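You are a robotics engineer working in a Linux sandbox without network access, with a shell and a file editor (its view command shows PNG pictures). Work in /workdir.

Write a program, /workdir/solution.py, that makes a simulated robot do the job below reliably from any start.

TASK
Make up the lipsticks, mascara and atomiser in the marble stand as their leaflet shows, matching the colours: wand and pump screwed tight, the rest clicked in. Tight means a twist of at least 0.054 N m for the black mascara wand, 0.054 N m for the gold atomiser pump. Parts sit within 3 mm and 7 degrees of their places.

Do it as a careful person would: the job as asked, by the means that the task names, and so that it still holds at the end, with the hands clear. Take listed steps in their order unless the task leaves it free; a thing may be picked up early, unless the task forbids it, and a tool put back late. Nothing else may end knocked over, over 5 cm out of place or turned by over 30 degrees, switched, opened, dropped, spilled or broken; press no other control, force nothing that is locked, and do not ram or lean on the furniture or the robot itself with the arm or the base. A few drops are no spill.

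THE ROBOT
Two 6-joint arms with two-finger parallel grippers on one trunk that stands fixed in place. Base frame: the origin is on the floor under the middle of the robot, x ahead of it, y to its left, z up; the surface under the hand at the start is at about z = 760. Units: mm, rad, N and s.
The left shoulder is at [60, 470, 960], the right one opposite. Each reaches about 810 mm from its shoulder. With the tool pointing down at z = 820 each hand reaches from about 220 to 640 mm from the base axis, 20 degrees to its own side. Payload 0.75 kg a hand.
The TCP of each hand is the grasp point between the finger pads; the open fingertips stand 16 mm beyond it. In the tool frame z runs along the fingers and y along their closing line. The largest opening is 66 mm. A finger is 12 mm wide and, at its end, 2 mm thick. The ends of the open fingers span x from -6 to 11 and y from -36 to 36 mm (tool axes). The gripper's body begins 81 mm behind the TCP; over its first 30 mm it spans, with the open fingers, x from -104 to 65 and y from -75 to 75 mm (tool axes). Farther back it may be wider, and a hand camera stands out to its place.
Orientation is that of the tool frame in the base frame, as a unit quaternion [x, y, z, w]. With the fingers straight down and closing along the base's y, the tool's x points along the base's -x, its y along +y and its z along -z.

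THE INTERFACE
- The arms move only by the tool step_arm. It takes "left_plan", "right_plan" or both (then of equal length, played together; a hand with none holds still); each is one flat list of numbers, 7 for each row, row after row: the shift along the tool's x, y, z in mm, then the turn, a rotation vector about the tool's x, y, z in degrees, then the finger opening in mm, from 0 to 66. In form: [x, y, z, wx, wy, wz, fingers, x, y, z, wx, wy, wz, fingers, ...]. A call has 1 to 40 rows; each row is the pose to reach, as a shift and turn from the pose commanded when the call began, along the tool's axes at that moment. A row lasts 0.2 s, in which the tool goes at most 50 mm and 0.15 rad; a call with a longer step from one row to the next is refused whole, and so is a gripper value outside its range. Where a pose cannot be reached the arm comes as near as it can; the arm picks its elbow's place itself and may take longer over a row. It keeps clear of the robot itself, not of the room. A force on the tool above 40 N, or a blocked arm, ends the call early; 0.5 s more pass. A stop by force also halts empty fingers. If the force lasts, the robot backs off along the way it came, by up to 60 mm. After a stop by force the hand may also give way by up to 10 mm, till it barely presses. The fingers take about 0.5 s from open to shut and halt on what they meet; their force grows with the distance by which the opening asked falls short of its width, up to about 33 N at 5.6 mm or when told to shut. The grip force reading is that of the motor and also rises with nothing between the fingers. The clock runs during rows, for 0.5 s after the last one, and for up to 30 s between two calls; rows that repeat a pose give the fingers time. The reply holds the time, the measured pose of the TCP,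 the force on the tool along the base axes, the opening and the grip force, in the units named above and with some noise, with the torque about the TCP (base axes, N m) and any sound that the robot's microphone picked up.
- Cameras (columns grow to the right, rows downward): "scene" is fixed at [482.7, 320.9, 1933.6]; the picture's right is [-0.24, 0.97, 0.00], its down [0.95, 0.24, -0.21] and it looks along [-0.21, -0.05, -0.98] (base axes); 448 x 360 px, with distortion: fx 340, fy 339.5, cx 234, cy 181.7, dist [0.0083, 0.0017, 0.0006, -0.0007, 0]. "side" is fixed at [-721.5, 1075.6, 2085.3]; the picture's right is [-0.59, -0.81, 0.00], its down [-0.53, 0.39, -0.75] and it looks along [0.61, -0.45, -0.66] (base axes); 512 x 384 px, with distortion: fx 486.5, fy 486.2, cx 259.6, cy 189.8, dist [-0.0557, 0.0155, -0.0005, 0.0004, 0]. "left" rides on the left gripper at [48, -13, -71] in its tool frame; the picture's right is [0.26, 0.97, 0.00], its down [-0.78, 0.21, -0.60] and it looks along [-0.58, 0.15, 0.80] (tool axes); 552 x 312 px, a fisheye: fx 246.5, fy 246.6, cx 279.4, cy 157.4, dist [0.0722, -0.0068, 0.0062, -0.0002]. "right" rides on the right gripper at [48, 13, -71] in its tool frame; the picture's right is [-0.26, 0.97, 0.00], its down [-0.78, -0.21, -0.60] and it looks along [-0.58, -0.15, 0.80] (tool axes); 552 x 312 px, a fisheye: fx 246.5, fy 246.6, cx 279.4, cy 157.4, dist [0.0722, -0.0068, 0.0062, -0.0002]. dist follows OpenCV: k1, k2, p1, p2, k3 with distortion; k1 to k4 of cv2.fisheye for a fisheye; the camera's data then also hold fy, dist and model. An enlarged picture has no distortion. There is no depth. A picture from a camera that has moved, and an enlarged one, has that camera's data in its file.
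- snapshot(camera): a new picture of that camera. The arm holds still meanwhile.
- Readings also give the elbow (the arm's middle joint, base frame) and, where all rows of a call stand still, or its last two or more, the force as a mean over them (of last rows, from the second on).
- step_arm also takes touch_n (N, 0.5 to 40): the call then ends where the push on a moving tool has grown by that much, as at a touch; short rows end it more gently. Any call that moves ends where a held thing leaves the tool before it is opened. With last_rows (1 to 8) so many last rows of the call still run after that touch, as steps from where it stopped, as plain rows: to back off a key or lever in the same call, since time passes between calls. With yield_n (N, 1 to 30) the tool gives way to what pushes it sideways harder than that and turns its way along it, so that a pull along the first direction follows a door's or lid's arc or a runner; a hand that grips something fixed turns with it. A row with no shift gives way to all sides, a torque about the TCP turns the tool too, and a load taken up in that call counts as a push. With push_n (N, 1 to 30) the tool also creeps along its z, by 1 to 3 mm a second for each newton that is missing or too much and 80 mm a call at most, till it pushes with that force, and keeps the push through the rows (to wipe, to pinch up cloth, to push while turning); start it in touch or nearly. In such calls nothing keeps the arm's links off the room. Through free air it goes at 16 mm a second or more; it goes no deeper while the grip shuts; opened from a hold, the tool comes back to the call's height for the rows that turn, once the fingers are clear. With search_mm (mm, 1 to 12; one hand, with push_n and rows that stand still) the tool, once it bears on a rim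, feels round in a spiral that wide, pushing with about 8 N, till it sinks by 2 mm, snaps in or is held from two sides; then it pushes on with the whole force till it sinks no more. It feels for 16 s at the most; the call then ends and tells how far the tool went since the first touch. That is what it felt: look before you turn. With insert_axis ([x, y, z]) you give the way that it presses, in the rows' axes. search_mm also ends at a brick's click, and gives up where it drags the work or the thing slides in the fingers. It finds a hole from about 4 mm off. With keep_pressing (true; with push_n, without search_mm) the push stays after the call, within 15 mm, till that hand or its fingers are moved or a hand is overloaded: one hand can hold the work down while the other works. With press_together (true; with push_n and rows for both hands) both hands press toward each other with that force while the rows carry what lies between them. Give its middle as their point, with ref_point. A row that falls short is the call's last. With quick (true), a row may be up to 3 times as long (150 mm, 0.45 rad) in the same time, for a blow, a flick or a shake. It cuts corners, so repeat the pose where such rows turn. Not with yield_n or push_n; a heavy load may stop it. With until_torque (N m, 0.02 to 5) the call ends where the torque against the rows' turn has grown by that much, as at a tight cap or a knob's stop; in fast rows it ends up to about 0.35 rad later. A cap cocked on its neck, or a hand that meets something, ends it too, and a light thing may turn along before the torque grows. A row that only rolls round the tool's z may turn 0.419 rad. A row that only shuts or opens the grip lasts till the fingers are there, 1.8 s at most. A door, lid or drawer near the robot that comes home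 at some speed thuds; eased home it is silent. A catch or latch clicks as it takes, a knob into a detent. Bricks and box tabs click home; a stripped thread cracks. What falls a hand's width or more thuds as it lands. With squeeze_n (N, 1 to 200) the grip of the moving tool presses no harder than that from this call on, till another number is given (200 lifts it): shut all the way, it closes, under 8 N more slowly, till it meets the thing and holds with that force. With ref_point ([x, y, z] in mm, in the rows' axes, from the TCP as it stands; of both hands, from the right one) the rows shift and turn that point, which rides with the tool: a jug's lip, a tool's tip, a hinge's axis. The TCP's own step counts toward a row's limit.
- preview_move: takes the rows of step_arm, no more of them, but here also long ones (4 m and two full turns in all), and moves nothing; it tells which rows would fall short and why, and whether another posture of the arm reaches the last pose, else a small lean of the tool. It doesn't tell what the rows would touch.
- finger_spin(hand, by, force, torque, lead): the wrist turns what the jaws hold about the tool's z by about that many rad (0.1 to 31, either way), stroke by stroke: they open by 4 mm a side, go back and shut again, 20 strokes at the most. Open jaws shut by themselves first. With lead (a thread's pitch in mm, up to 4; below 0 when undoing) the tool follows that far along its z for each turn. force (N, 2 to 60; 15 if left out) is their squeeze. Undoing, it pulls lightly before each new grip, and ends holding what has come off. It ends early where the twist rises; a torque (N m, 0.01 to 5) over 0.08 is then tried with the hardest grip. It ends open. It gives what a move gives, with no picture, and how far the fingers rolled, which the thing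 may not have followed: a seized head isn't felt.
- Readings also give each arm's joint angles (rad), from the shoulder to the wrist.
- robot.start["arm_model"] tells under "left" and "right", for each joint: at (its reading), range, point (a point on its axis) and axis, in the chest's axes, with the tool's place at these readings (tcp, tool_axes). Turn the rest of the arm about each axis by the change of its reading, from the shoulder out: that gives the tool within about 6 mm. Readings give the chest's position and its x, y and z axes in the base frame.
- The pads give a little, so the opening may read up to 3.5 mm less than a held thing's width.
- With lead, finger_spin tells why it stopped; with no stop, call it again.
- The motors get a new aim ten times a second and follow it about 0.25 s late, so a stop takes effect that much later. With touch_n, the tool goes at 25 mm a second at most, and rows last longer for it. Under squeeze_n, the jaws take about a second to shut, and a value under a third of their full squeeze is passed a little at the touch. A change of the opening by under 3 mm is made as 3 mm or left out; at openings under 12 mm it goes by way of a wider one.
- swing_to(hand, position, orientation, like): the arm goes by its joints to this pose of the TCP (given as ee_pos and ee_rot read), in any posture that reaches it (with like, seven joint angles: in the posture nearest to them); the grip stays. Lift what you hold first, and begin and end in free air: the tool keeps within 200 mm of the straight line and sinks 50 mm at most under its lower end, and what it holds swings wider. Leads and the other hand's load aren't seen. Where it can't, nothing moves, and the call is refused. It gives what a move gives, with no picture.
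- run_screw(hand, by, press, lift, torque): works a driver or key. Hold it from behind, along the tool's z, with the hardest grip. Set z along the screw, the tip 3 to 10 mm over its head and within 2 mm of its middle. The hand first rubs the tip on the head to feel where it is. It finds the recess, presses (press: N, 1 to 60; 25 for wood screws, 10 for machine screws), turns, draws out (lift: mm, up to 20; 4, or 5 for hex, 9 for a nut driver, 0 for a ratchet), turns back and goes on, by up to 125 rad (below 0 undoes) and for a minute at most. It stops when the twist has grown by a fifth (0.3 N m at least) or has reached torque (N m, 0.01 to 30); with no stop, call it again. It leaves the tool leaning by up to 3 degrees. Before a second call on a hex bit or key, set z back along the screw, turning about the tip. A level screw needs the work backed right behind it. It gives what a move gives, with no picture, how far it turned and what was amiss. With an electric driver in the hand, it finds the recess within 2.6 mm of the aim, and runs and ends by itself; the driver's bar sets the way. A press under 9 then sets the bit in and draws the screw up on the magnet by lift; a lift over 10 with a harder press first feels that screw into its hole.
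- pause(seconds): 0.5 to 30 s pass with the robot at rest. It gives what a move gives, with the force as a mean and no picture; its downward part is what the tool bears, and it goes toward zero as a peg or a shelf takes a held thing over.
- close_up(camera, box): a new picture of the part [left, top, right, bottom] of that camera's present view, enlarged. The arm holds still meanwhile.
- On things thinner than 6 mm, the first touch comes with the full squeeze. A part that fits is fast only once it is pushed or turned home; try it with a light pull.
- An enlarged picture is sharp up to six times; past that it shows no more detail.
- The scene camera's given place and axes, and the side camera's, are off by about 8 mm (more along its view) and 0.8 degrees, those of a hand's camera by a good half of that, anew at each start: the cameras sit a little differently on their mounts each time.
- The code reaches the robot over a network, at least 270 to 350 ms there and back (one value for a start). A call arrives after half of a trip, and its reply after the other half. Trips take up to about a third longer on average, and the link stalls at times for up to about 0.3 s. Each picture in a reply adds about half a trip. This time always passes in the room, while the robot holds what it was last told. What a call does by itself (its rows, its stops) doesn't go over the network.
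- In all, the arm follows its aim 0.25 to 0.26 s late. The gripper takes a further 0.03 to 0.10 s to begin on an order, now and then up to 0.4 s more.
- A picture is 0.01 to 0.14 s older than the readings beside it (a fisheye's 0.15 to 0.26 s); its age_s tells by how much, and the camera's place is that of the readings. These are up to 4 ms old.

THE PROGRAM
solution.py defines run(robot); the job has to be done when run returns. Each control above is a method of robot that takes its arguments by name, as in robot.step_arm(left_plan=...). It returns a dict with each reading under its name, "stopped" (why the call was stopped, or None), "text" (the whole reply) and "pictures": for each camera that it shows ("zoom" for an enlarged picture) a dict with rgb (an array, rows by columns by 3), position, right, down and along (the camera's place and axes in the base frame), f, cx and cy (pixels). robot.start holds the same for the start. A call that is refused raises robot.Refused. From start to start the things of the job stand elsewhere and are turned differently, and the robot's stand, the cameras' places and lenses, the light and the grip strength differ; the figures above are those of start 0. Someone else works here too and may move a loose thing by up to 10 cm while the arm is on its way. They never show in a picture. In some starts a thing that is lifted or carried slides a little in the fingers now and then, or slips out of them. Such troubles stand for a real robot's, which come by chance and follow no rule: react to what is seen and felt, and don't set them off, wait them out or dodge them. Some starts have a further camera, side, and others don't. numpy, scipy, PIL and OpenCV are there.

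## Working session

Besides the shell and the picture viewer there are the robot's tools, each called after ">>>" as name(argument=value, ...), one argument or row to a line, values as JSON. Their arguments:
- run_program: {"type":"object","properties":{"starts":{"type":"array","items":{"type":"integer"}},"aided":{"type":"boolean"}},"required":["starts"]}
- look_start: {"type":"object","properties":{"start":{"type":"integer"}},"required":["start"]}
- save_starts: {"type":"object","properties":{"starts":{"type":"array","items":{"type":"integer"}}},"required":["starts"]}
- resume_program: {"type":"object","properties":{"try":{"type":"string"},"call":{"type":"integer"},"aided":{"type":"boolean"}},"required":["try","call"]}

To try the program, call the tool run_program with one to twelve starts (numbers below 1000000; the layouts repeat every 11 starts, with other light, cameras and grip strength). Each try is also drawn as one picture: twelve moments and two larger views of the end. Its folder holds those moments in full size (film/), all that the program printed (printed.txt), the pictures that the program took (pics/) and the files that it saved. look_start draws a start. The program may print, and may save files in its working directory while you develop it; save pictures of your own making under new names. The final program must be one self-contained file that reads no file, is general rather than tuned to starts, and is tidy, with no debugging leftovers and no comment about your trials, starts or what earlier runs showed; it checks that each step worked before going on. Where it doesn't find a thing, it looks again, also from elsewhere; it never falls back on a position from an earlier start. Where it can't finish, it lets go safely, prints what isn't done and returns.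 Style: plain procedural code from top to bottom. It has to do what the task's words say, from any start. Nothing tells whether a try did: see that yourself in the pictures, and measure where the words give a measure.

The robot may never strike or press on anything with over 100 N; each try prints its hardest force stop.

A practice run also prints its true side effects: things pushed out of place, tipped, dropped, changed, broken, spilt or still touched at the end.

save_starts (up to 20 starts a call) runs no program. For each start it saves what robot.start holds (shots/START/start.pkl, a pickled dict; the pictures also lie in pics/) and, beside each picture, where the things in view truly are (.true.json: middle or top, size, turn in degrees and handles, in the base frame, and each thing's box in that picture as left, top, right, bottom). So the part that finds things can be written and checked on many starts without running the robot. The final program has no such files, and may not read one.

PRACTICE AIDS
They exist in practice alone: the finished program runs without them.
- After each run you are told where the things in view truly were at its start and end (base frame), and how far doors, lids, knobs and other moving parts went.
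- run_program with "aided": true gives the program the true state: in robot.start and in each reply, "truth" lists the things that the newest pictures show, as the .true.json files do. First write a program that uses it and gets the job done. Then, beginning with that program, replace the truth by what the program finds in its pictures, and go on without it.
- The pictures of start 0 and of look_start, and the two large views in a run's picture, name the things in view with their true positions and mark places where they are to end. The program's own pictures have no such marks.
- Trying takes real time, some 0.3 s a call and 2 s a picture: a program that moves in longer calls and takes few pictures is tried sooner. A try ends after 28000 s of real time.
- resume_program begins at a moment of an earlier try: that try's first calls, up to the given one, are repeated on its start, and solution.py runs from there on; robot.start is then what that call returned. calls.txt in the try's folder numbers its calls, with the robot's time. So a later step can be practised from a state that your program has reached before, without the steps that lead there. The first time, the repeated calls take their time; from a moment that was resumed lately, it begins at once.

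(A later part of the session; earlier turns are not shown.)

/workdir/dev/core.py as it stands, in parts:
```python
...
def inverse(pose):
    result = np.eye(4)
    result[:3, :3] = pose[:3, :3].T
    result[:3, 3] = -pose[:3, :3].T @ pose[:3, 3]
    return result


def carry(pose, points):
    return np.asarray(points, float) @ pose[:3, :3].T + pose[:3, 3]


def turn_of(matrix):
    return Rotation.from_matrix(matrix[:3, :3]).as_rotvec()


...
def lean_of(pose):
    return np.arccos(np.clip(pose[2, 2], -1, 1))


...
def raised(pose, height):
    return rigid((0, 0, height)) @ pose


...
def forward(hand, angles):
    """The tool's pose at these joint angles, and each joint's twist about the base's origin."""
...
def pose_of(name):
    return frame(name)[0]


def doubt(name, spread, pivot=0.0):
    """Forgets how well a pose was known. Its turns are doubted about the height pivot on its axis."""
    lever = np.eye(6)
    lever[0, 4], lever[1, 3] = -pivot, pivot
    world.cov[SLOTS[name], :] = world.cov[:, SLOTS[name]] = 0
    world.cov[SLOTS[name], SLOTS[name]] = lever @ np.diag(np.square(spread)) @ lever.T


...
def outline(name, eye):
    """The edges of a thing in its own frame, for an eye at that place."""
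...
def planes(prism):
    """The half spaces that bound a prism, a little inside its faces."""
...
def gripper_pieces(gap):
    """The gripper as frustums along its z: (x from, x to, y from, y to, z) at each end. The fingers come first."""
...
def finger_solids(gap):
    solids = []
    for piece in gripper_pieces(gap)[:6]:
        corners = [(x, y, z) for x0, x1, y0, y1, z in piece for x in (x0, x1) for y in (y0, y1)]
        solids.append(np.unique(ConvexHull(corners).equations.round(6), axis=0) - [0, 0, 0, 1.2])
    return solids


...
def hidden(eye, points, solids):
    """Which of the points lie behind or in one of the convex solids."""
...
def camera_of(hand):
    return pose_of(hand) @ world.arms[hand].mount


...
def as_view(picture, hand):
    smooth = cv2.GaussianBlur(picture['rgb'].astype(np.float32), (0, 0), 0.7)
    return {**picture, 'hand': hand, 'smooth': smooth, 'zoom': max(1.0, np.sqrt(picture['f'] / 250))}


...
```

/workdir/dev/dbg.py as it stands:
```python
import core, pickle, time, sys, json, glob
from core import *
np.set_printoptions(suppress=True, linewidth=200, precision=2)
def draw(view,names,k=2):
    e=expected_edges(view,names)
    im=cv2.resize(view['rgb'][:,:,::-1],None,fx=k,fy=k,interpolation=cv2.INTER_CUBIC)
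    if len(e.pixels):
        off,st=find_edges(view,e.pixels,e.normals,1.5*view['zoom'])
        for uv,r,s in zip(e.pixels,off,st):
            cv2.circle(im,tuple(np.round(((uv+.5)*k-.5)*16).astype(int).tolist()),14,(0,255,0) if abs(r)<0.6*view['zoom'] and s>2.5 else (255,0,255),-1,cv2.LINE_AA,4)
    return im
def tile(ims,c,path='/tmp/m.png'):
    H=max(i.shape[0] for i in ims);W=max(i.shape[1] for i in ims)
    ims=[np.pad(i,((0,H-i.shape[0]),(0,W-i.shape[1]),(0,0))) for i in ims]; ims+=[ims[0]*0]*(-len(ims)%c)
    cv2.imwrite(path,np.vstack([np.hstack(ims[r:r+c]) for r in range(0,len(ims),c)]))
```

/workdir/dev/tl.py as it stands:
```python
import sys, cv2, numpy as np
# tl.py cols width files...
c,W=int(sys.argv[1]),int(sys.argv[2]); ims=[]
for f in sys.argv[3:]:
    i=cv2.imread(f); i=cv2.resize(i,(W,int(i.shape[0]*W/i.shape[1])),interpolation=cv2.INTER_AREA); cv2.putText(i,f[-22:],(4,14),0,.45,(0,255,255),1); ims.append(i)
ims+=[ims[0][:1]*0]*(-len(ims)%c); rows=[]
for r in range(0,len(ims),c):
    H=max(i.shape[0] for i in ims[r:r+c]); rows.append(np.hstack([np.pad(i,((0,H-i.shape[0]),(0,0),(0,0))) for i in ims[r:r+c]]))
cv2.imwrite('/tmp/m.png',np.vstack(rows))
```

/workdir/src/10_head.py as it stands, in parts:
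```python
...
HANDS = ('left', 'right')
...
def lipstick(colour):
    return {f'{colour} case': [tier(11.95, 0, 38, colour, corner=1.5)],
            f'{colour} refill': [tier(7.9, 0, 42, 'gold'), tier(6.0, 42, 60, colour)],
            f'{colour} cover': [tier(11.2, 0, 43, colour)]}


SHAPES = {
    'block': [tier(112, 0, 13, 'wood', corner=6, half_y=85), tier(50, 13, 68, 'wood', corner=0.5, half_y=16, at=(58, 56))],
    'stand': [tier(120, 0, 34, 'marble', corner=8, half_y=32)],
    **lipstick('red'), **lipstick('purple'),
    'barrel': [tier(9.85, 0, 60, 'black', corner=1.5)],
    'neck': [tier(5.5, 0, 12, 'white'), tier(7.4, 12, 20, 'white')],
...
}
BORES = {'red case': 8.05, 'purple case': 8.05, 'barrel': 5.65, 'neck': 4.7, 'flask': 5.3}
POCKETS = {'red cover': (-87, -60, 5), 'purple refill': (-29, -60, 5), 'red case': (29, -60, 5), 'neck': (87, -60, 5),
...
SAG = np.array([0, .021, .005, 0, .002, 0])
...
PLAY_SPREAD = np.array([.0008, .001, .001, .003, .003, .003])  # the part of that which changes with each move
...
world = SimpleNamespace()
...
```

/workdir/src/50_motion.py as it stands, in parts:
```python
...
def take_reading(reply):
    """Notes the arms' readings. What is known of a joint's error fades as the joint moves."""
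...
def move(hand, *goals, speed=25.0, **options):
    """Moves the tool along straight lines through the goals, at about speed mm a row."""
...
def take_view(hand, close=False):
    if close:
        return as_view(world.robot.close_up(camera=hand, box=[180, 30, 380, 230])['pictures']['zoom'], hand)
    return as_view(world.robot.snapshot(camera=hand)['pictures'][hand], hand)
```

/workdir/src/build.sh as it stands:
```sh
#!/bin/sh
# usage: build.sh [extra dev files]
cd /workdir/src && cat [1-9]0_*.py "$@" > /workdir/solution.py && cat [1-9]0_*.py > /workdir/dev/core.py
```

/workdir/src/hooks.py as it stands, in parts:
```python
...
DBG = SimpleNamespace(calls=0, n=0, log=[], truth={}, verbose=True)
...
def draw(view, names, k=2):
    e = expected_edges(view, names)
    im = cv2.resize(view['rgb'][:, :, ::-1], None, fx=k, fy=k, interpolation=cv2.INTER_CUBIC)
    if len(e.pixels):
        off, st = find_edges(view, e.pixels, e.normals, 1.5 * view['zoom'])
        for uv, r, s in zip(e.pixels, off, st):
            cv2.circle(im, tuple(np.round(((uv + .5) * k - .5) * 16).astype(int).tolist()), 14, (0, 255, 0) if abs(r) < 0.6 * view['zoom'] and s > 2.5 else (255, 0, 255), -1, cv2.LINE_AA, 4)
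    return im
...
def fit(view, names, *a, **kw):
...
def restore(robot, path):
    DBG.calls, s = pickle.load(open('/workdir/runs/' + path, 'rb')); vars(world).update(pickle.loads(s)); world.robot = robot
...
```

View /tmp/m.png

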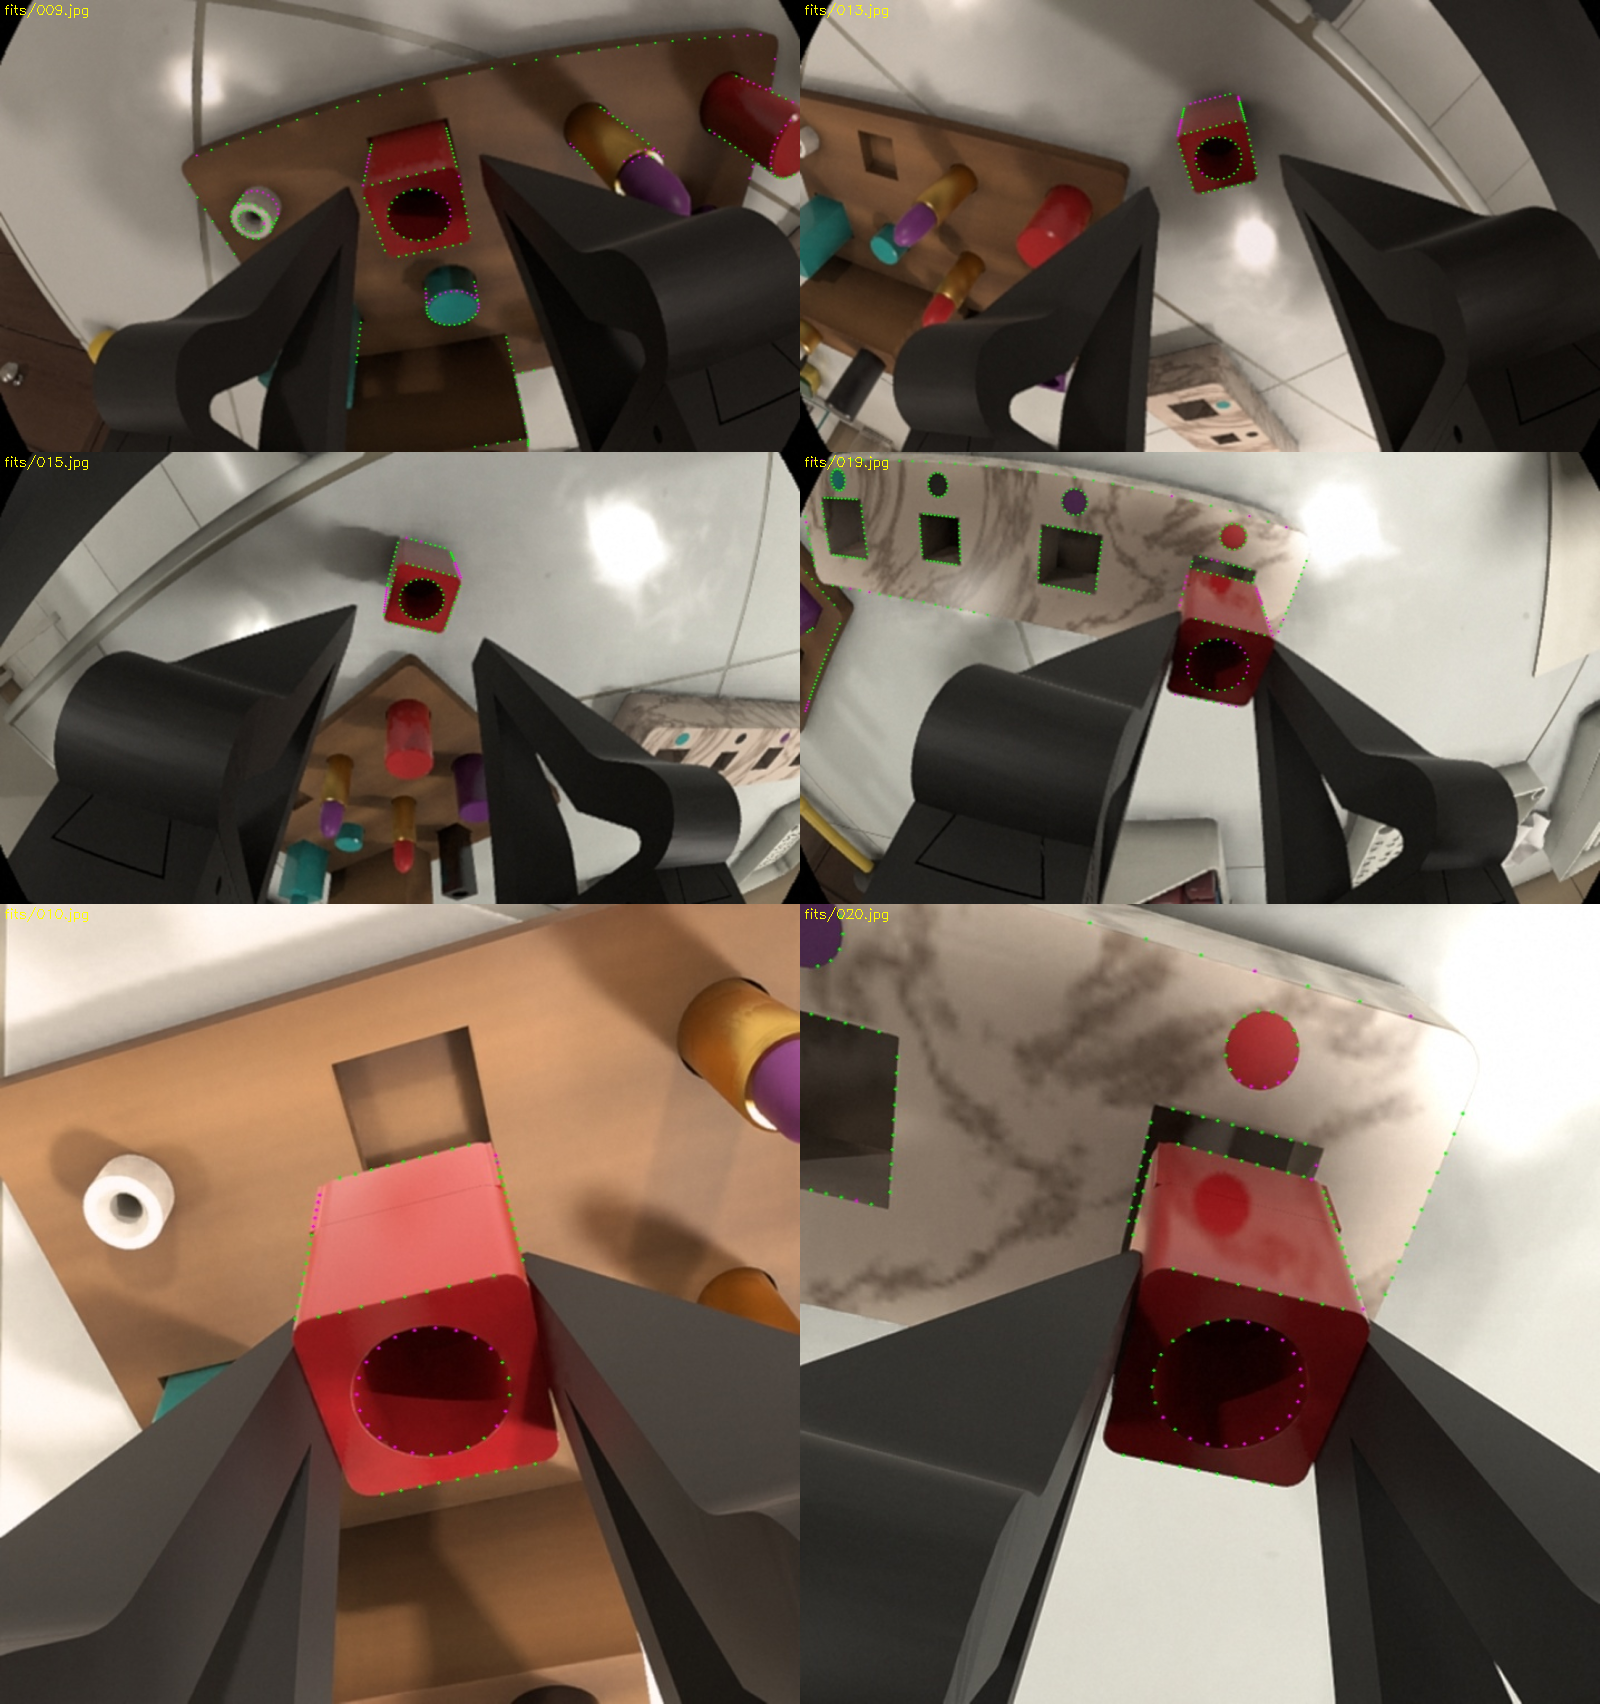

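```bash
cd /workdir/dev && cat >> dbg.py <<'EOF'
def load(path):
    s,view,png,names,a,kw,truth=pickle.load(open('/workdir/runs/'+path,'rb')); vars(world).update(pickle.loads(s))
    view['rgb']=cv2.imdecode(png,1); return as_view(view,view['hand']),names,a,kw,truth
EOF
cat > t3.py <<'EOF'
from dbg import *
v,names,a,kw,tr=load('009_start0/fits/020.pkl')
P=pose_of('red case'); eye=camera_of('left')[:3,3]; E=outline('red case',carry(inverse(P),eye)); X=carry(P,E[:36,:3])
for n in world.places:
    L=inverse(pose_of(n)); h=hidden(carry(L,eye),carry(L,X),[planes(p) for p in SHAPES[n]])
    if h.any(): print(n,h*1)
for n in HANDS:
    L=inverse(pose_of(n))
    for s in finger_solids(world.arms[n].gap):
        h=hidden(carry(L,eye),carry(L,X),[s])
        if h.any(): print(n,h*1)
print(E[:36,:3].T)
print(gripper_pieces(20)[:6])
EOF
python3 t3.py
cd ../src; cat > x2.py <<'EOF'
def experiment(robot):
    restore(robot, '009_start0/state_65.pkl')
    name = 'red case'
    def show(r):
        print(r['text']); print('rel', (inverse(pose_of('stand')) @ pose_of(name))[:3, 3], 'truth', DBG.truth.get('red lipstick case'))
    def snap(close=True):
        doubt(name, (1, 1, 1, .03, .03, .03), 32)
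        fit(take_view('left', close), ['stand', name], spread=4); print('rel', (inverse(pose_of('stand')) @ pose_of(name))[:3, 3], np.degrees(lean_of(pose_of(name))))
    snap()
    show(move('left', raised(pose_of('left'), -14), speed=2, touch_n=4)); snap()
    r = take_reading(robot.step_arm(left_plan=[0, 0, 0, 0, 0, 0, 0] * 3, push_n=12, search_mm=4)); show(r); snap()
    r = take_reading(robot.step_arm(left_plan=[0, 0, 0, 0, 0, 0, 0] * 15, push_n=25)); show(r); snap()
EOF
./build.sh hooks.py x2.py
```

```text
red case [1 1 1 1 1 1 1 1 1 0 0 0 0 0 0 0 0 0 1 1 1 1 1 1 1 1 1 0 0 0 0 0 0 0 0 0]
left [0 0 0 0 0 0 0 0 0 0 0 0 0 0 0 1 1 1 1 0 0 0 0 0 0 0 0 0 0 0 0 0 0 0 0 0]
[[ -8.84  -6.63  -4.42  -2.21   0.     2.21   4.42   6.63   8.84  -8.84  -6.63  -4.42  -2.21   0.     2.21   4.42   6.63   8.84  11.95  11.95  11.95  11.95  11.95  11.95  11.95  11.95  11.95 -11.95
  -11.95 -11.95 -11.95 -11.95 -11.95 -11.95 -11.95 -11.95]
 [ 11.95  11.95  11.95  11.95  11.95  11.95  11.95  11.95  11.95 -11.95 -11.95 -11.95 -11.95 -11.95 -11.95 -11.95 -11.95 -11.95  -8.84  -6.63  -4.42  -2.21   0.     2.21   4.42   6.63   8.84  -8.84
   -6.63  -4.42  -2.21   0.     2.21   4.42   6.63   8.84]
 [  0.     0.     0.     0.     0.     0.     0.     0.     0.     0.     0.     0.     0.     0.     0.     0.     0.     0.     0.     0.     0.     0.     0.     0.     0.     0.     0.     0.
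    0.     0.     0.     0.     0.     0.     0.     0.  ]]
[[(-1.2, 9, 10.0, 12.1, 15.0), (-18, 18, 14.5, 31.5, -30)], [(-1.2, 9, -10.0, -12.1, 15.0), (-18, 18, -14.5, -31.5, -30)], [(-18, 18, 14.5, 31.5, -30), (-28, 28, 14.0, 35.0, -38)], [(-18, 18, -14.5, -31.5, -30), (-28, 28, -14.0, -35.0, -38)], [(-28, 28, 14.0, 35.0, -38), (-28, 28, 15.0, 35.0, -80)], [(-28, 28, -14.0, -35.0, -38), (-28, 28, -15.0, -35.0, -80)]]
```

>>> resume_program(
  try="009_start0",
  call=65,
  aided=true,
)

```text
start 0: the program ran to its end; ended at 118 s after 7 calls; force stops 0; side effects: ts red case is still touched; picture: runs/010_start0/film.png
truly, at the start (base frame, mm): marble stand middle [481.0, 190.0, 777.0], turned -119.0 degrees; red lipstick case middle [383.0, -138.0, 784.0], turned -71.0 degrees; purple lipstick case middle [455.0, 9.0, 784.0], turned -71.0 degrees; black mascara barrel middle [474.0, -46.0, 795.0], turned -71.0 degrees; teal atomiser flask middle [456.0, -174.0, 796.0], turned -71.0 degrees; red lipstick refill middle [419.0, -64.0, 795.0], turned -71.0 degrees; purple lipstick refill middle [364.0, -83.0, 795.0], turned -71.0 degrees; red lipstick cover middle [345.0, -28.0, 786.0], turned -71.0 degrees; purple lipstick cover middle [400.0, -9.0, 786.0], turned -71.0 degrees; white mascara neck middle [401.0, -193.0, 775.0], turned -71.0 degrees; black mascara wand middle [492.0, -100.0, 825.0], turned -71.0 degrees; gold atomiser pump middle [511.0, -155.0, 820.0], turned -71.0 degrees; teal atomiser cover middle [438.0, -119.0, 776.0], turned -71.0 degrees; refill block middle [430.0, -91.0, 794.0], turned -71.0 degrees
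truly, at the end (base frame, mm): marble stand middle [481.0, 191.0, 777.0], turned -118.0 degrees; red lipstick case middle [524.0, 269.0, 791.0], turned -29.0 degrees; purple lipstick case middle [455.0, 9.0, 784.0], turned -71.0 degrees; black mascara barrel middle [474.0, -46.0, 795.0], turned -71.0 degrees; teal atomiser flask middle [456.0, -174.0, 796.0], turned -71.0 degrees; red lipstick refill middle [419.0, -64.0, 795.0], turned -71.0 degrees; purple lipstick refill middle [364.0, -83.0, 795.0], turned -71.0 degrees; red lipstick cover middle [345.0, -28.0, 786.0], turned -71.0 degrees; purple lipstick cover middle [400.0, -9.0, 786.0], turned -71.0 degrees; white mascara neck middle [401.0, -193.0, 775.0], turned -71.0 degrees; black mascara wand middle [492.0, -100.0, 825.0], turned -71.0 degrees; gold atomiser pump middle [511.0, -155.0, 820.0], turned -71.0 degrees; teal atomiser cover middle [438.0, -119.0, 776.0], turned -71.0 degrees; lipstick cap middle [738.0, 206.0, 806.0], turned 174.0 degrees; refill block middle [430.0, -91.0, 794.0], turned -71.0 degrees; lipstick cap middle [737.0, 181.0, 816.0], turned 172.0 degrees
 812.5]
left_ee_rot: [0.25, 0.968, 0.002, -0.006]
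left_ft_force: [-0.6, 1.1, 1.7]
left_mean force: [-1.56, 0.33, 9.3]
left_ft_torque: [0.06, -0.12, 0.1]
left_finger_gap: 22.8
left_gripper_force: 33.1
left_joint angles: [0.408, 0.716, 0.0, 1.323, -0.002, 1.115, -0.098]
left_elbow: [282.0, 373.9, 1147.0]
right_ee_pos: [324.6, -133.7, 955.7]
right_ee_rot: [-0.233, 0.973, 0.01, 0.001]
right_ft_force: [1.6, 1.7, 0.4]
right_mean force: [1.07, 1.45, -0.44]
right_ft_torque: [-0.1, 0.04, 0.02]
right_finger_gap: 37.8
right_gripper_force: 0.0
right_joint angles: [0.897, 0.264, 0.0, 1.573, 0.016, 1.292, 0.422]
right_elbow: [145.0, -364.0, 1234.1]
left joints allow a turn about the tool's z of: [2.967, -3.142]
the left tool went since the first touch: [-2.4, 0.0, -6.2]
chest position: [-0.0, 0.0, 960.2]
chest axes: [[1.0, 0.0, 0.0001], [0.0, 1.0, 0.0], [-0.0001, 0.0, 1.0]]
stopped in row 3 (left hand): it sank and bears again, or is held from two sides; the commanded pose is now the measured one
rel [-89.97  -1.01  11.57] truth {'name': 'red lipstick case', 'centre': [523.0, 269.0, 791.0], 'size': [24.0, 24.0, 38.0], 'yaw': -29.0, 'tilt': 0, 'foot_top_z': [772.0, 810.0]}
  fit 3 #70 left z1.6 red case(2) all 0.67 own 0.67 moved [-0.43  0.06  0.22] [0.23 0.64 0.03]
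rel [-89.73   0.13  12.27] 0.7184114419918398
clock: 117.0
left_ee_pos: [526.6, 269.1, 811.9]
left_ee_rot: [0.249, 0.968, 0.0, -0.003]
left_ft_force: [-11.0, 4.9, 26.0]
left_mean force: [-9.35, 3.96, 22.46]
left_ft_torque: [0.35, 0.5, 0.13]
left_finger_gap: 22.8
left_gripper_force: 32.7
left_joint angles: [0.407, 0.716, 0.0, 1.325, 0.002, 1.107, -0.099]
left_elbow: [282.0, 373.9, 1147.0]
right_ee_pos: [324.5, -133.8, 955.6]
right_ee_rot: [-0.233, 0.973, 0.01, 0.001]
right_ft_force: [1.9, 2.0, 0.4]
right_mean force: [1.39, 1.44, 0.39]
right_ft_torque: [-0.05, 0.06, 0.06]
right_finger_gap: 37.8
right_gripper_force: 0.1
right_joint angles: [0.897, 0.264, 0.0, 1.574, 0.016, 1.292, 0.422]
right_elbow: [145.0, -364.0, 1234.1]
left joints allow a turn about the tool's z of: [2.967, -3.142]
chest position: [-0.7, -0.3, 960.1]
chest axes: [[1.0, 0.0, 0.0008], [0.0, 1.0, 0.0001], [-0.0008, -0.0001, 1.0]]
rel [-89.51   1.12  11.72] truth {'name': 'red lipstick case', 'centre': [524.0, 269.0, 791.0], 'size': [24.0, 24.0, 38.0], 'yaw': -29.0, 'tilt': 0, 'foot_top_z': [772.0, 810.0]}
  fit 4 #72 left z1.6 red case(2) all 0.68 own 0.71 moved [-0.37 -0.01  0.13] [0.06 0.52 0.06]
rel [-89.57   0.69  12.06] 0.5218416578285677
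```

```bash
cd /workdir/runs/010_start0; grep -v -E '^(right_|chest|left_el|left joints|left_joint)' printed.txt; cat calls.txt | tail -8 | cut -c1-250; python3 /workdir/dev/tl.py 4 450 fits/00[1-4].jpg
```

```text
  fit 1 #66 left z1.6 red case(2) all 0.81 own 0.77 moved [ 0.01 -0.   -0.08] [0.04 0.06 0.02]
rel [-90.35   1.42  42.72] 0.17673788091910314
    #67 left rows 8 dq [  0  20  13   0 -33   0] err [ 0 -2  6  0  0 -1] [-1.6  0.7 -0.5] F [-0.3, 0.7, 2.3] f [ 6 14  6  2  2  4]
clock: 100.9
left_ee_pos: [527.0, 269.4, 828.7]
left_ee_rot: [0.253, 0.967, 0.003, -0.017]
left_ft_force: [-0.3, 0.7, 2.3]
left_ft_torque: [0.06, 0.04, 0.05]
left_finger_gap: 22.8
left_gripper_force: 32.8
rel [-90.16  -0.42  28.19] truth {'name': 'red lipstick case', 'centre': [525.0, 270.0, 807.0], 'size': [24.0, 24.0, 38.0], 'yaw': -29.0, 'tilt': 1, 'foot_top_z': [788.0, 827.0]}
  fit 2 #68 left z1.6 red case(2) all 0.69 own 0.67 moved [-0.39  0.13  0.32] [0.06 0.29 0.  ]
rel [-90.58  -0.42  28.57] 0.49113528248631916
   #69 step_arm TEXT stopped in row 3 (left hand): it sank and bears again, or is held from two sides; the commanded pose is now the measured one | ["left joints allow a turn about the tool's z of: [2.967, -3.142]", 'the left tool went since the first touch: [-2.4, 0.0, -6.2]', 'stopped in row 3 (left hand): it sank and bears again, or is held from two sides; the commanded pose is now the measured one']
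clock: 112.4
left_ee_pos: [525.6, 269.3, 812.5]
left_ee_rot: [0.25, 0.968, 0.002, -0.006]
left_ft_force: [-0.6, 1.1, 1.7]
left_mean force: [-1.56, 0.33, 9.3]
left_ft_torque: [0.06, -0.12, 0.1]
left_finger_gap: 22.8
left_gripper_force: 33.1
the left tool went since the first touch: [-2.4, 0.0, -6.2]
stopped in row 3 (left hand): it sank and bears again, or is held from two sides; the commanded pose is now the measured one
rel [-89.97  -1.01  11.57] truth {'name': 'red lipstick case', 'centre': [523.0, 269.0, 791.0], 'size': [24.0, 24.0, 38.0], 'yaw': -29.0, 'tilt': 0, 'foot_top_z': [772.0, 810.0]}
  fit 3 #70 left z1.6 red case(2) all 0.67 own 0.67 moved [-0.43  0.06  0.22] [0.23 0.64 0.03]
rel [-89.73   0.13  12.27] 0.7184114419918398
clock: 117.0
left_ee_pos: [526.6, 269.1, 811.9]
left_ee_rot: [0.249, 0.968, 0.0, -0.003]
left_ft_force: [-11.0, 4.9, 26.0]
left_mean force: [-9.35, 3.96, 22.46]
left_ft_torque: [0.35, 0.5, 0.13]
left_finger_gap: 22.8
left_gripper_force: 32.7
rel [-89.51   1.12  11.72] truth {'name': 'red lipstick case', 'centre': [524.0, 269.0, 791.0], 'size': [24.0, 24.0, 38.0], 'yaw': -29.0, 'tilt': 0, 'foot_top_z': [772.0, 810.0]}
  fit 4 #72 left z1.6 red case(2) all 0.68 own 0.71 moved [-0.37 -0.01  0.13] [0.06 0.52 0.06]
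rel [-89.57   0.69  12.06] 0.5218416578285677
65 97.0 s close_up
66 97.7 s close_up
67 100.9 s step_arm
68 101.2 s close_up
69 112.4 s step_arm
70 112.8 s close_up
71 117.0 s step_arm
72 117.4 s close_up
```

View /tmp/m.png

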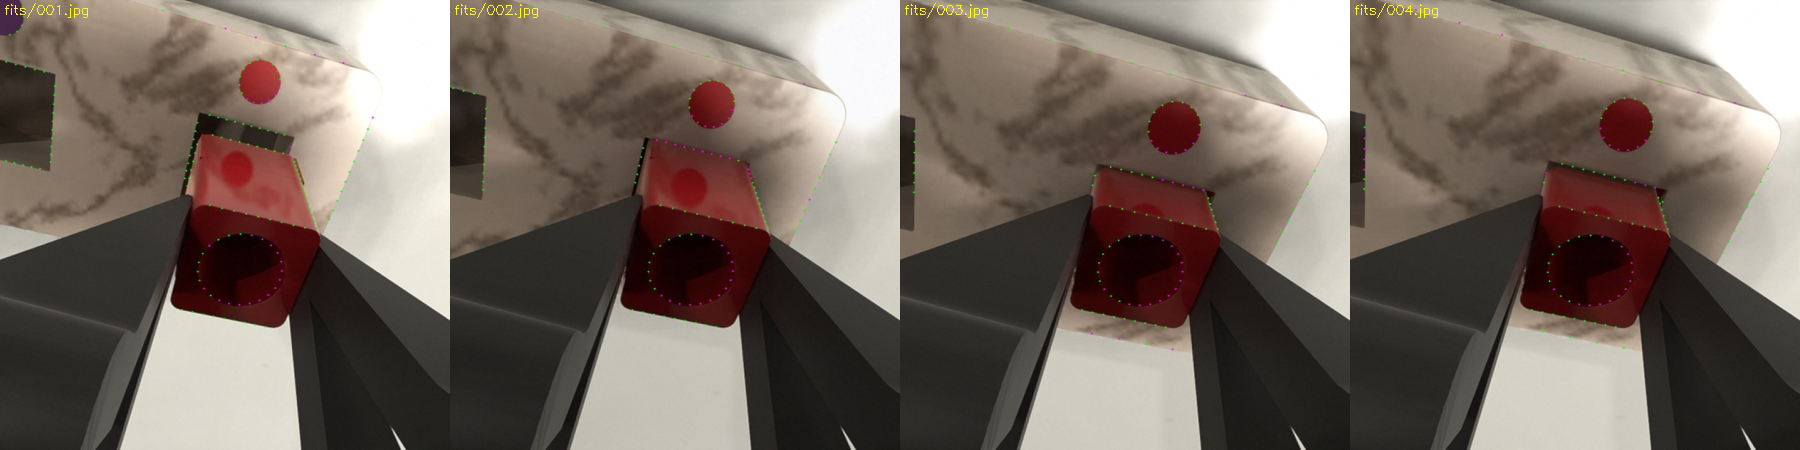

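```bash
cd /workdir/dev; cat > t3.py <<'EOF'
from dbg import *
v,names,a,kw,tr=load('009_start0/fits/020.pkl')
im=draw(v,['red case'],3); cv2.imwrite('/tmp/m.png',im[400:1400,500:1400])
log=pickle.load(open('../runs/010_start0/log.pkl','rb'))
for n,k,kw,r in log:
    if k=='step_arm': print(n,[x for x in r if not x.startswith(('left_','right_'))])
EOF
python3 t3.py; cd ../src; cat > x2.py <<'EOF'
def experiment(robot):
    restore(robot, '009_start0/state_65.pkl')
    def show(r):
        print([l for l in r['text'].split('\n') if l.startswith(('left_ee_pos', 'left_mean', 'left_ft_f'))], DBG.truth.get('red lipstick case'), DBG.truth.get('marble stand'))
    show(robot.step_arm(left_plan=[0, 0, 0, 0, 0, 0, 0] * 15, push_n=30))
    show(robot.step_arm(left_plan=[v for k in range(1, 16) for v in (0, 0, k * 1.5, 0, 0, 0, 0)]))
    show(robot.step_arm(left_plan=[v for k in range(1, 11) for v in (0, 0, -k * 2, 0, 0, 0, 0)]))
    show(robot.step_arm(left_plan=[v for k in range(1, 11) for v in (0, 0, -k * 2, 0, 0, 0, 0)]))
    robot.snapshot(camera='left')
EOF
./build.sh hooks.py x2.py
```

```text
67 ['stopped', 'text', 'clock', "left joints allow a turn about the tool's z of", 'chest position', 'chest axes', 'truth']
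69 ['stopped', 'text', 'clock', "left joints allow a turn about the tool's z of", 'the left tool went since the first touch', 'chest position', 'chest axes', 'stopped in row 3 (left hand)', 'truth']
71 ['stopped', 'text', 'clock', "left joints allow a turn about the tool's z of", 'chest position', 'chest axes', 'truth']
```

>>> resume_program(
  try="010_start0",
  call=70,
  aided=true,
)

```text
start 0: the program ran to its end; ended at 125 s after 5 calls; force stops 1, the hardest at 41 N; side effects: ts red case is still touched; picture: runs/011_start0/film.png
truly, at the start (base frame, mm): marble stand middle [481.0, 190.0, 777.0], turned -119.0 degrees; red lipstick case middle [383.0, -138.0, 784.0], turned -71.0 degrees; purple lipstick case middle [455.0, 9.0, 784.0], turned -71.0 degrees; black mascara barrel middle [474.0, -46.0, 795.0], turned -71.0 degrees; teal atomiser flask middle [456.0, -174.0, 796.0], turned -71.0 degrees; red lipstick refill middle [419.0, -64.0, 795.0], turned -71.0 degrees; purple lipstick refill middle [364.0, -83.0, 795.0], turned -71.0 degrees; red lipstick cover middle [345.0, -28.0, 786.0], turned -71.0 degrees; purple lipstick cover middle [400.0, -9.0, 786.0], turned -71.0 degrees; white mascara neck middle [401.0, -193.0, 775.0], turned -71.0 degrees; black mascara wand middle [492.0, -100.0, 825.0], turned -71.0 degrees; gold atomiser pump middle [511.0, -155.0, 820.0], turned -71.0 degrees; teal atomiser cover middle [438.0, -119.0, 776.0], turned -71.0 degrees; refill block middle [430.0, -91.0, 794.0], turned -71.0 degrees
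truly, at the end (base frame, mm): marble stand middle [480.0, 191.0, 777.0], turned -118.0 degrees; red lipstick case middle [519.0, 271.0, 819.0], turned -29.0 degrees; purple lipstick case middle [455.0, 9.0, 784.0], turned -71.0 degrees; black mascara barrel middle [474.0, -46.0, 795.0], turned -71.0 degrees; teal atomiser flask middle [456.0, -174.0, 796.0], turned -71.0 degrees; red lipstick refill middle [419.0, -64.0, 795.0], turned -71.0 degrees; purple lipstick refill middle [364.0, -83.0, 795.0], turned -71.0 degrees; red lipstick cover middle [345.0, -28.0, 786.0], turned -71.0 degrees; purple lipstick cover middle [400.0, -9.0, 786.0], turned -71.0 degrees; white mascara neck middle [401.0, -193.0, 775.0], turned -71.0 degrees; black mascara wand middle [492.0, -100.0, 825.0], turned -71.0 degrees; gold atomiser pump middle [511.0, -155.0, 820.0], turned -71.0 degrees; teal atomiser cover middle [438.0, -119.0, 776.0], turned -71.0 degrees; refill block middle [430.0, -91.0, 794.0], turned -71.0 degrees; lipstick cap middle [738.0, 206.0, 806.0], turned 174.0 degrees; lipstick cap middle [737.0, 181.0, 816.0], turned 172.0 degrees
['left_ee_pos: [526.7, 268.9, 811.7]', 'left_ft_force: [-13.3, 6.6, 31.3]', 'left_mean force: [-11.22, 4.74, 26.44]'] {'name': 'red lipstick case', 'centre': [524.0, 269.0, 791.0], 'size': [24.0, 24.0, 38.0], 'yaw': -28.0, 'tilt': 0, 'foot_top_z': [772.0, 810.0]} {'name': 'marble stand', 'centre': [481.0, 191.0, 777.0], 'size': [240.0, 64.0, 34.0], 'yaw': -118.0, 'tilt': 0, 'foot_top_z': [760.0, 794.0]}
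   #67 step_arm TEXT stopped in row 7 (left hand): the force on the tool passed its limit at 41 N (the readings are from after the stop); the commanded pose is now the measured one | ["left joints allow a turn about the tool's z of: [2.967, -3.142]", 'stops so far: 1, the hardest at 41 N', 'stopped in row 7 (left hand): the force on the tool passed its limit at 41 N (the readings are from after the stop); the commanded pose is now the measured one']
['left_ee_pos: [526.8, 268.6, 811.4]', 'left_ft_force: [-3.9, 2.5, -0.9]'] {'name': 'red lipstick case', 'centre': [524.0, 269.0, 791.0], 'size': [24.0, 24.0, 38.0], 'yaw': -29.0, 'tilt': 0, 'foot_top_z': [772.0, 810.0]} {'name': 'marble stand', 'centre': [481.0, 191.0, 777.0], 'size': [240.0, 64.0, 34.0], 'yaw': -119.0, 'tilt': 0, 'foot_top_z': [760.0, 794.0]}
['left_ee_pos: [524.7, 269.6, 819.5]', 'left_ft_force: [3.4, -2.5, -5.2]'] {'name': 'red lipstick case', 'centre': [522.0, 270.0, 799.0], 'size': [24.0, 24.0, 38.0], 'yaw': -29.0, 'tilt': 1, 'foot_top_z': [780.0, 819.0]} {'name': 'marble stand', 'centre': [480.0, 191.0, 777.0], 'size': [240.0, 64.0, 34.0], 'yaw': -118.0, 'tilt': 0, 'foot_top_z': [760.0, 794.0]}
['left_ee_pos: [522.1, 270.7, 838.9]', 'left_ft_force: [-0.3, -0.5, -3.7]'] {'name': 'red lipstick case', 'centre': [519.0, 272.0, 819.0], 'size': [24.0, 24.0, 38.0], 'yaw': -29.0, 'tilt': 2, 'foot_top_z': [799.0, 838.0]} {'name': 'marble stand', 'centre': [480.0, 191.0, 777.0], 'size': [240.0, 64.0, 34.0], 'yaw': -118.0, 'tilt': 0, 'foot_top_z': [760.0, 794.0]}
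```

View /tmp/m.png

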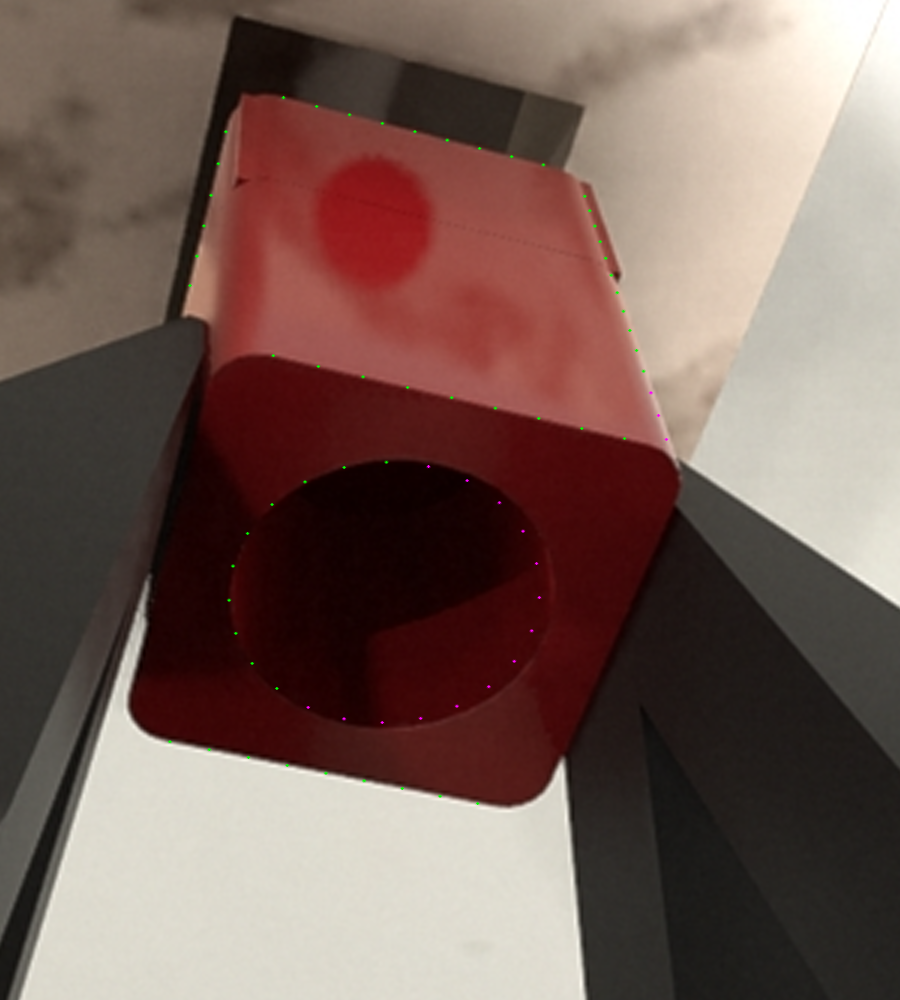

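```bash
cd /workdir/src; sed -i "s/tier(11.95, 0, 38, colour, corner=1.5)/tier(12, 0, 12, colour, corner=0.2), tier(12, 12, 38, colour, corner=3)/; s/'red case': 8.05, 'purple case': 8.05/'red case': 8.3, 'purple case': 8.3/" 10_head.py; cat > x2.py <<'EOF'
def experiment(robot):
    restore(robot, '009_start0/state_65.pkl'); name = 'red case'; arm = world.arms['left']
    global fit
    fit = _fit
    def rel(): return (inverse(pose_of('stand')) @ pose_of(name))[:3, 3]
    c = arm.angles - SAG + arm.lead
    for j, d in ((4, .0015), (3, .0015), (0, .0015)):
        n = 7 if j else 9
        q0 = arm.angles.copy(); r0 = rel(); tot = 0
        for s in [1] * n + [-1] * (n + 4) + [1] * 4:
            c2 = c.copy(); c2[j] += s * d; tot += s * d
            st = inverse(forward('left', c)[0]) @ forward('left', c2)[0]; c = c2
            r = take_reading(robot.step_arm(left_plan=[*st[:3, 3].tolist(), *np.degrees(turn_of(st)).tolist(), 0] * 2))
            doubt('left play', PLAY_SPREAD); fit(take_view('left', True), ['stand'])
            print(j, round(tot * 1000, 1), np.round((arm.angles - q0) * 1000).astype(int), rel() - r0, r['left_ft_force'], r['left_ft_torque'])
EOF
./build.sh hooks.py x2.py; ls ../runs/00[23]*/pics | head -40
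```

```text
../runs/002_start1/pics:
000_left.json
000_left.png
000_right.json
000_right.png
000_scene.json
000_scene.png
000_side.json
000_side.png
001_zoom.json
001_zoom.png
002_zoom.json
002_zoom.png
003_zoom.json
003_zoom.png
004_zoom.json
004_zoom.png
005_zoom.json
005_zoom.png
006_zoom.json
006_zoom.png
007_zoom.json
007_zoom.png
008_right.json
008_right.png

../runs/003_start5/pics:
000_left.json
000_left.png
000_right.json
000_right.png
000_scene.json
000_scene.png
000_side.json
000_side.png
```

>>> resume_program(
  try="009_start0",
  call=65,
  aided=true,
)

```text
start 0: the program ran to its end; ended at 231 s after 140 calls; force stops 0; side effects: ts red case is still touched; picture: runs/012_start0/film.png
truly, at the start (base frame, mm): marble stand middle [481.0, 190.0, 777.0], turned -119.0 degrees; red lipstick case middle [383.0, -138.0, 784.0], turned -71.0 degrees; purple lipstick case middle [455.0, 9.0, 784.0], turned -71.0 degrees; black mascara barrel middle [474.0, -46.0, 795.0], turned -71.0 degrees; teal atomiser flask middle [456.0, -174.0, 796.0], turned -71.0 degrees; red lipstick refill middle [419.0, -64.0, 795.0], turned -71.0 degrees; purple lipstick refill middle [364.0, -83.0, 795.0], turned -71.0 degrees; red lipstick cover middle [345.0, -28.0, 786.0], turned -71.0 degrees; purple lipstick cover middle [400.0, -9.0, 786.0], turned -71.0 degrees; white mascara neck middle [401.0, -193.0, 775.0], turned -71.0 degrees; black mascara wand middle [492.0, -100.0, 825.0], turned -71.0 degrees; gold atomiser pump middle [511.0, -155.0, 820.0], turned -71.0 degrees; teal atomiser cover middle [438.0, -119.0, 776.0], turned -71.0 degrees; refill block middle [430.0, -91.0, 794.0], turned -71.0 degrees
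truly, at the end (base frame, mm): marble stand middle [481.0, 190.0, 777.0], turned -119.0 degrees; red lipstick case middle [528.0, 271.0, 818.0], turned -29.0 degrees; purple lipstick case middle [455.0, 9.0, 784.0], turned -71.0 degrees; black mascara barrel middle [474.0, -46.0, 795.0], turned -71.0 degrees; teal atomiser flask middle [456.0, -174.0, 796.0], turned -71.0 degrees; red lipstick refill middle [419.0, -64.0, 795.0], turned -71.0 degrees; purple lipstick refill middle [364.0, -83.0, 795.0], turned -71.0 degrees; red lipstick cover middle [345.0, -28.0, 786.0], turned -71.0 degrees; purple lipstick cover middle [400.0, -9.0, 786.0], turned -71.0 degrees; white mascara neck middle [401.0, -193.0, 775.0], turned -71.0 degrees; black mascara wand middle [492.0, -100.0, 825.0], turned -71.0 degrees; gold atomiser pump middle [511.0, -155.0, 820.0], turned -71.0 degrees; teal atomiser cover middle [438.0, -119.0, 776.0], turned -71.0 degrees; lipstick cap middle [738.0, 206.0, 806.0], turned 174.0 degrees; refill block middle [430.0, -91.0, 794.0], turned -71.0 degrees; lipstick cap middle [737.0, 181.0, 816.0], turned 172.0 degrees
]
3 -4.5 [-2  1 -2 -1  9 -2] [-1.18 -1.31  0.11] [-3.7, 1.6, -0.2] [-0.07, -0.02, -0.04]
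3 -3.0 [-2  1 -2 -1  9 -2] [-1.23 -1.18  0.17] [-3.3, 1.6, -0.2] [-0.01, -0.1, -0.03]
3 -1.5 [-2  1 -2 -1  9  0] [-1.26 -1.16  0.19] [0.9, 0.4, -0.6] [-0.06, 0.03, -0.04]
3 -0.0 [-2  1 -3  0 11  0] [-0.95 -1.42  0.28] [-5.3, 2.4, 0.8] [0.0, -0.12, 0.01]
0 1.5 [0 0 0 0 0 0] [0.01 0.15 0.03] [-4.4, 2.5, -0.1] [0.0, -0.06, -0.04]
0 3.0 [0 0 0 0 0 0] [0.08 0.26 0.04] [-3.2, 2.3, 0.9] [0.05, -0.09, -0.03]
0 4.5 [0 0 0 0 0 0] [0.19 0.35 0.02] [-2.5, 1.9, -0.8] [-0.01, -0.03, -0.07]
0 6.0 [ 0  0 -2  0  0  0] [0.52 0.36 0.09] [-3.8, 1.1, -0.3] [0.0, -0.11, 0.06]
0 7.5 [ 2  2 -2  0  0 -2] [ 0.78  0.5  -0.12] [-3.5, 1.7, -0.2] [-0.02, -0.08, 0.03]
0 9.0 [ 2  2 -2  0  0 -2] [ 1.28  0.49 -0.01] [1.7, 0.1, 0.4] [0.05, 0.01, 0.06]
0 10.5 [ 4  2 -2  2  2 -2] [2.16 0.35 0.02] [-5.4, 2.9, 0.5] [0.01, -0.11, -0.01]
0 12.0 [ 9  2 -2  0 -5 -2] [ 4.54  2.12 -0.19] [5.4, -1.2, 0.8] [-0.05, 0.12, 0.0]
0 13.5 [ 9  2  0  0 -5 -2] [ 4.9   1.9  -0.43] [3.4, -1.8, -0.1] [0.03, -0.07, 0.05]
0 12.0 [11  2  0  0 -5 -2] [ 5.12  1.71 -0.51] [2.4, -1.7, 0.3] [0.0, -0.06, 0.05]
0 10.5 [11  2  0  2 -4 -2] [ 5.42  1.21 -0.55] [-1.0, 1.3, -0.2] [0.03, -0.09, -0.01]
0 9.0 [11  2  0  2 -4 -2] [ 5.45  1.22 -0.51] [-0.3, 0.4, -0.2] [0.01, -0.09, 0.0]
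0 7.5 [11  2  0  2 -4 -2] [ 5.41  1.22 -0.51] [-0.9, -0.7, -0.3] [0.06, -0.08, 0.02]
0 6.0 [11  2  0  2 -4 -2] [ 5.35  1.22 -0.47] [-1.3, 0.9, -0.7] [0.03, -0.07, 0.04]
0 4.5 [ 9  2  0  2 -4 -4] [ 5.2   1.15 -0.51] [1.6, -1.6, -1.0] [0.07, 0.02, 0.07]
0 3.0 [ 9  2  0  2 -4 -4] [ 5.07  1.12 -0.53] [-1.7, 0.8, -0.5] [-0.01, -0.11, 0.08]
0 1.5 [ 6  2  0  4 -2 -6] [ 3.69  0.64 -0.47] [-0.7, 0.3, -1.0] [0.01, -0.08, -0.02]
0 0.0 [ 4  2  0  4 -2 -6] [ 2.41  0.5  -0.42] [0.3, -0.2, -0.2] [0.04, -0.09, 0.0]
0 -1.5 [ 4  2  0  4  0 -6] [ 2.13  0.37 -0.39] [-2.9, 1.2, -0.3] [-0.04, -0.09, 0.06]
0 -3.0 [ 2  2  1  2 -9 -6] [ 1.51  1.51 -0.9 ] [4.6, -2.5, 0.5] [-0.04, 0.09, -0.05]
0 -4.5 [ 2  2  1  2 -9 -6] [ 1.35  1.23 -1.09] [3.8, -3.4, 0.6] [-0.01, 0.1, 0.0]
0 -6.0 [-1  2  3  2 -9 -6] [-0.12  0.89 -1.32] [3.4, -3.5, 0.1] [0.0, 0.04, 0.01]
0 -4.5 [-1  0  3  2 -9 -6] [-0.31  0.65 -1.11] [2.7, -1.8, -0.1] [-0.04, 0.03, -0.06]
0 -3.0 [-1  0  3  2 -9 -6] [-0.38  0.54 -1.37] [2.9, -1.4, 0.5] [-0.05, 0.05, -0.07]
0 -1.5 [-1  0  5  2 -9 -6] [-0.41  0.4  -1.56] [3.6, -1.4, -0.3] [-0.03, 0.07, -0.05]
0 -0.0 [-1  0  5  2 -9 -4] [-0.42  0.24 -1.55] [4.8, -1.6, -0.8] [-0.01, 0.11, -0.1]
```

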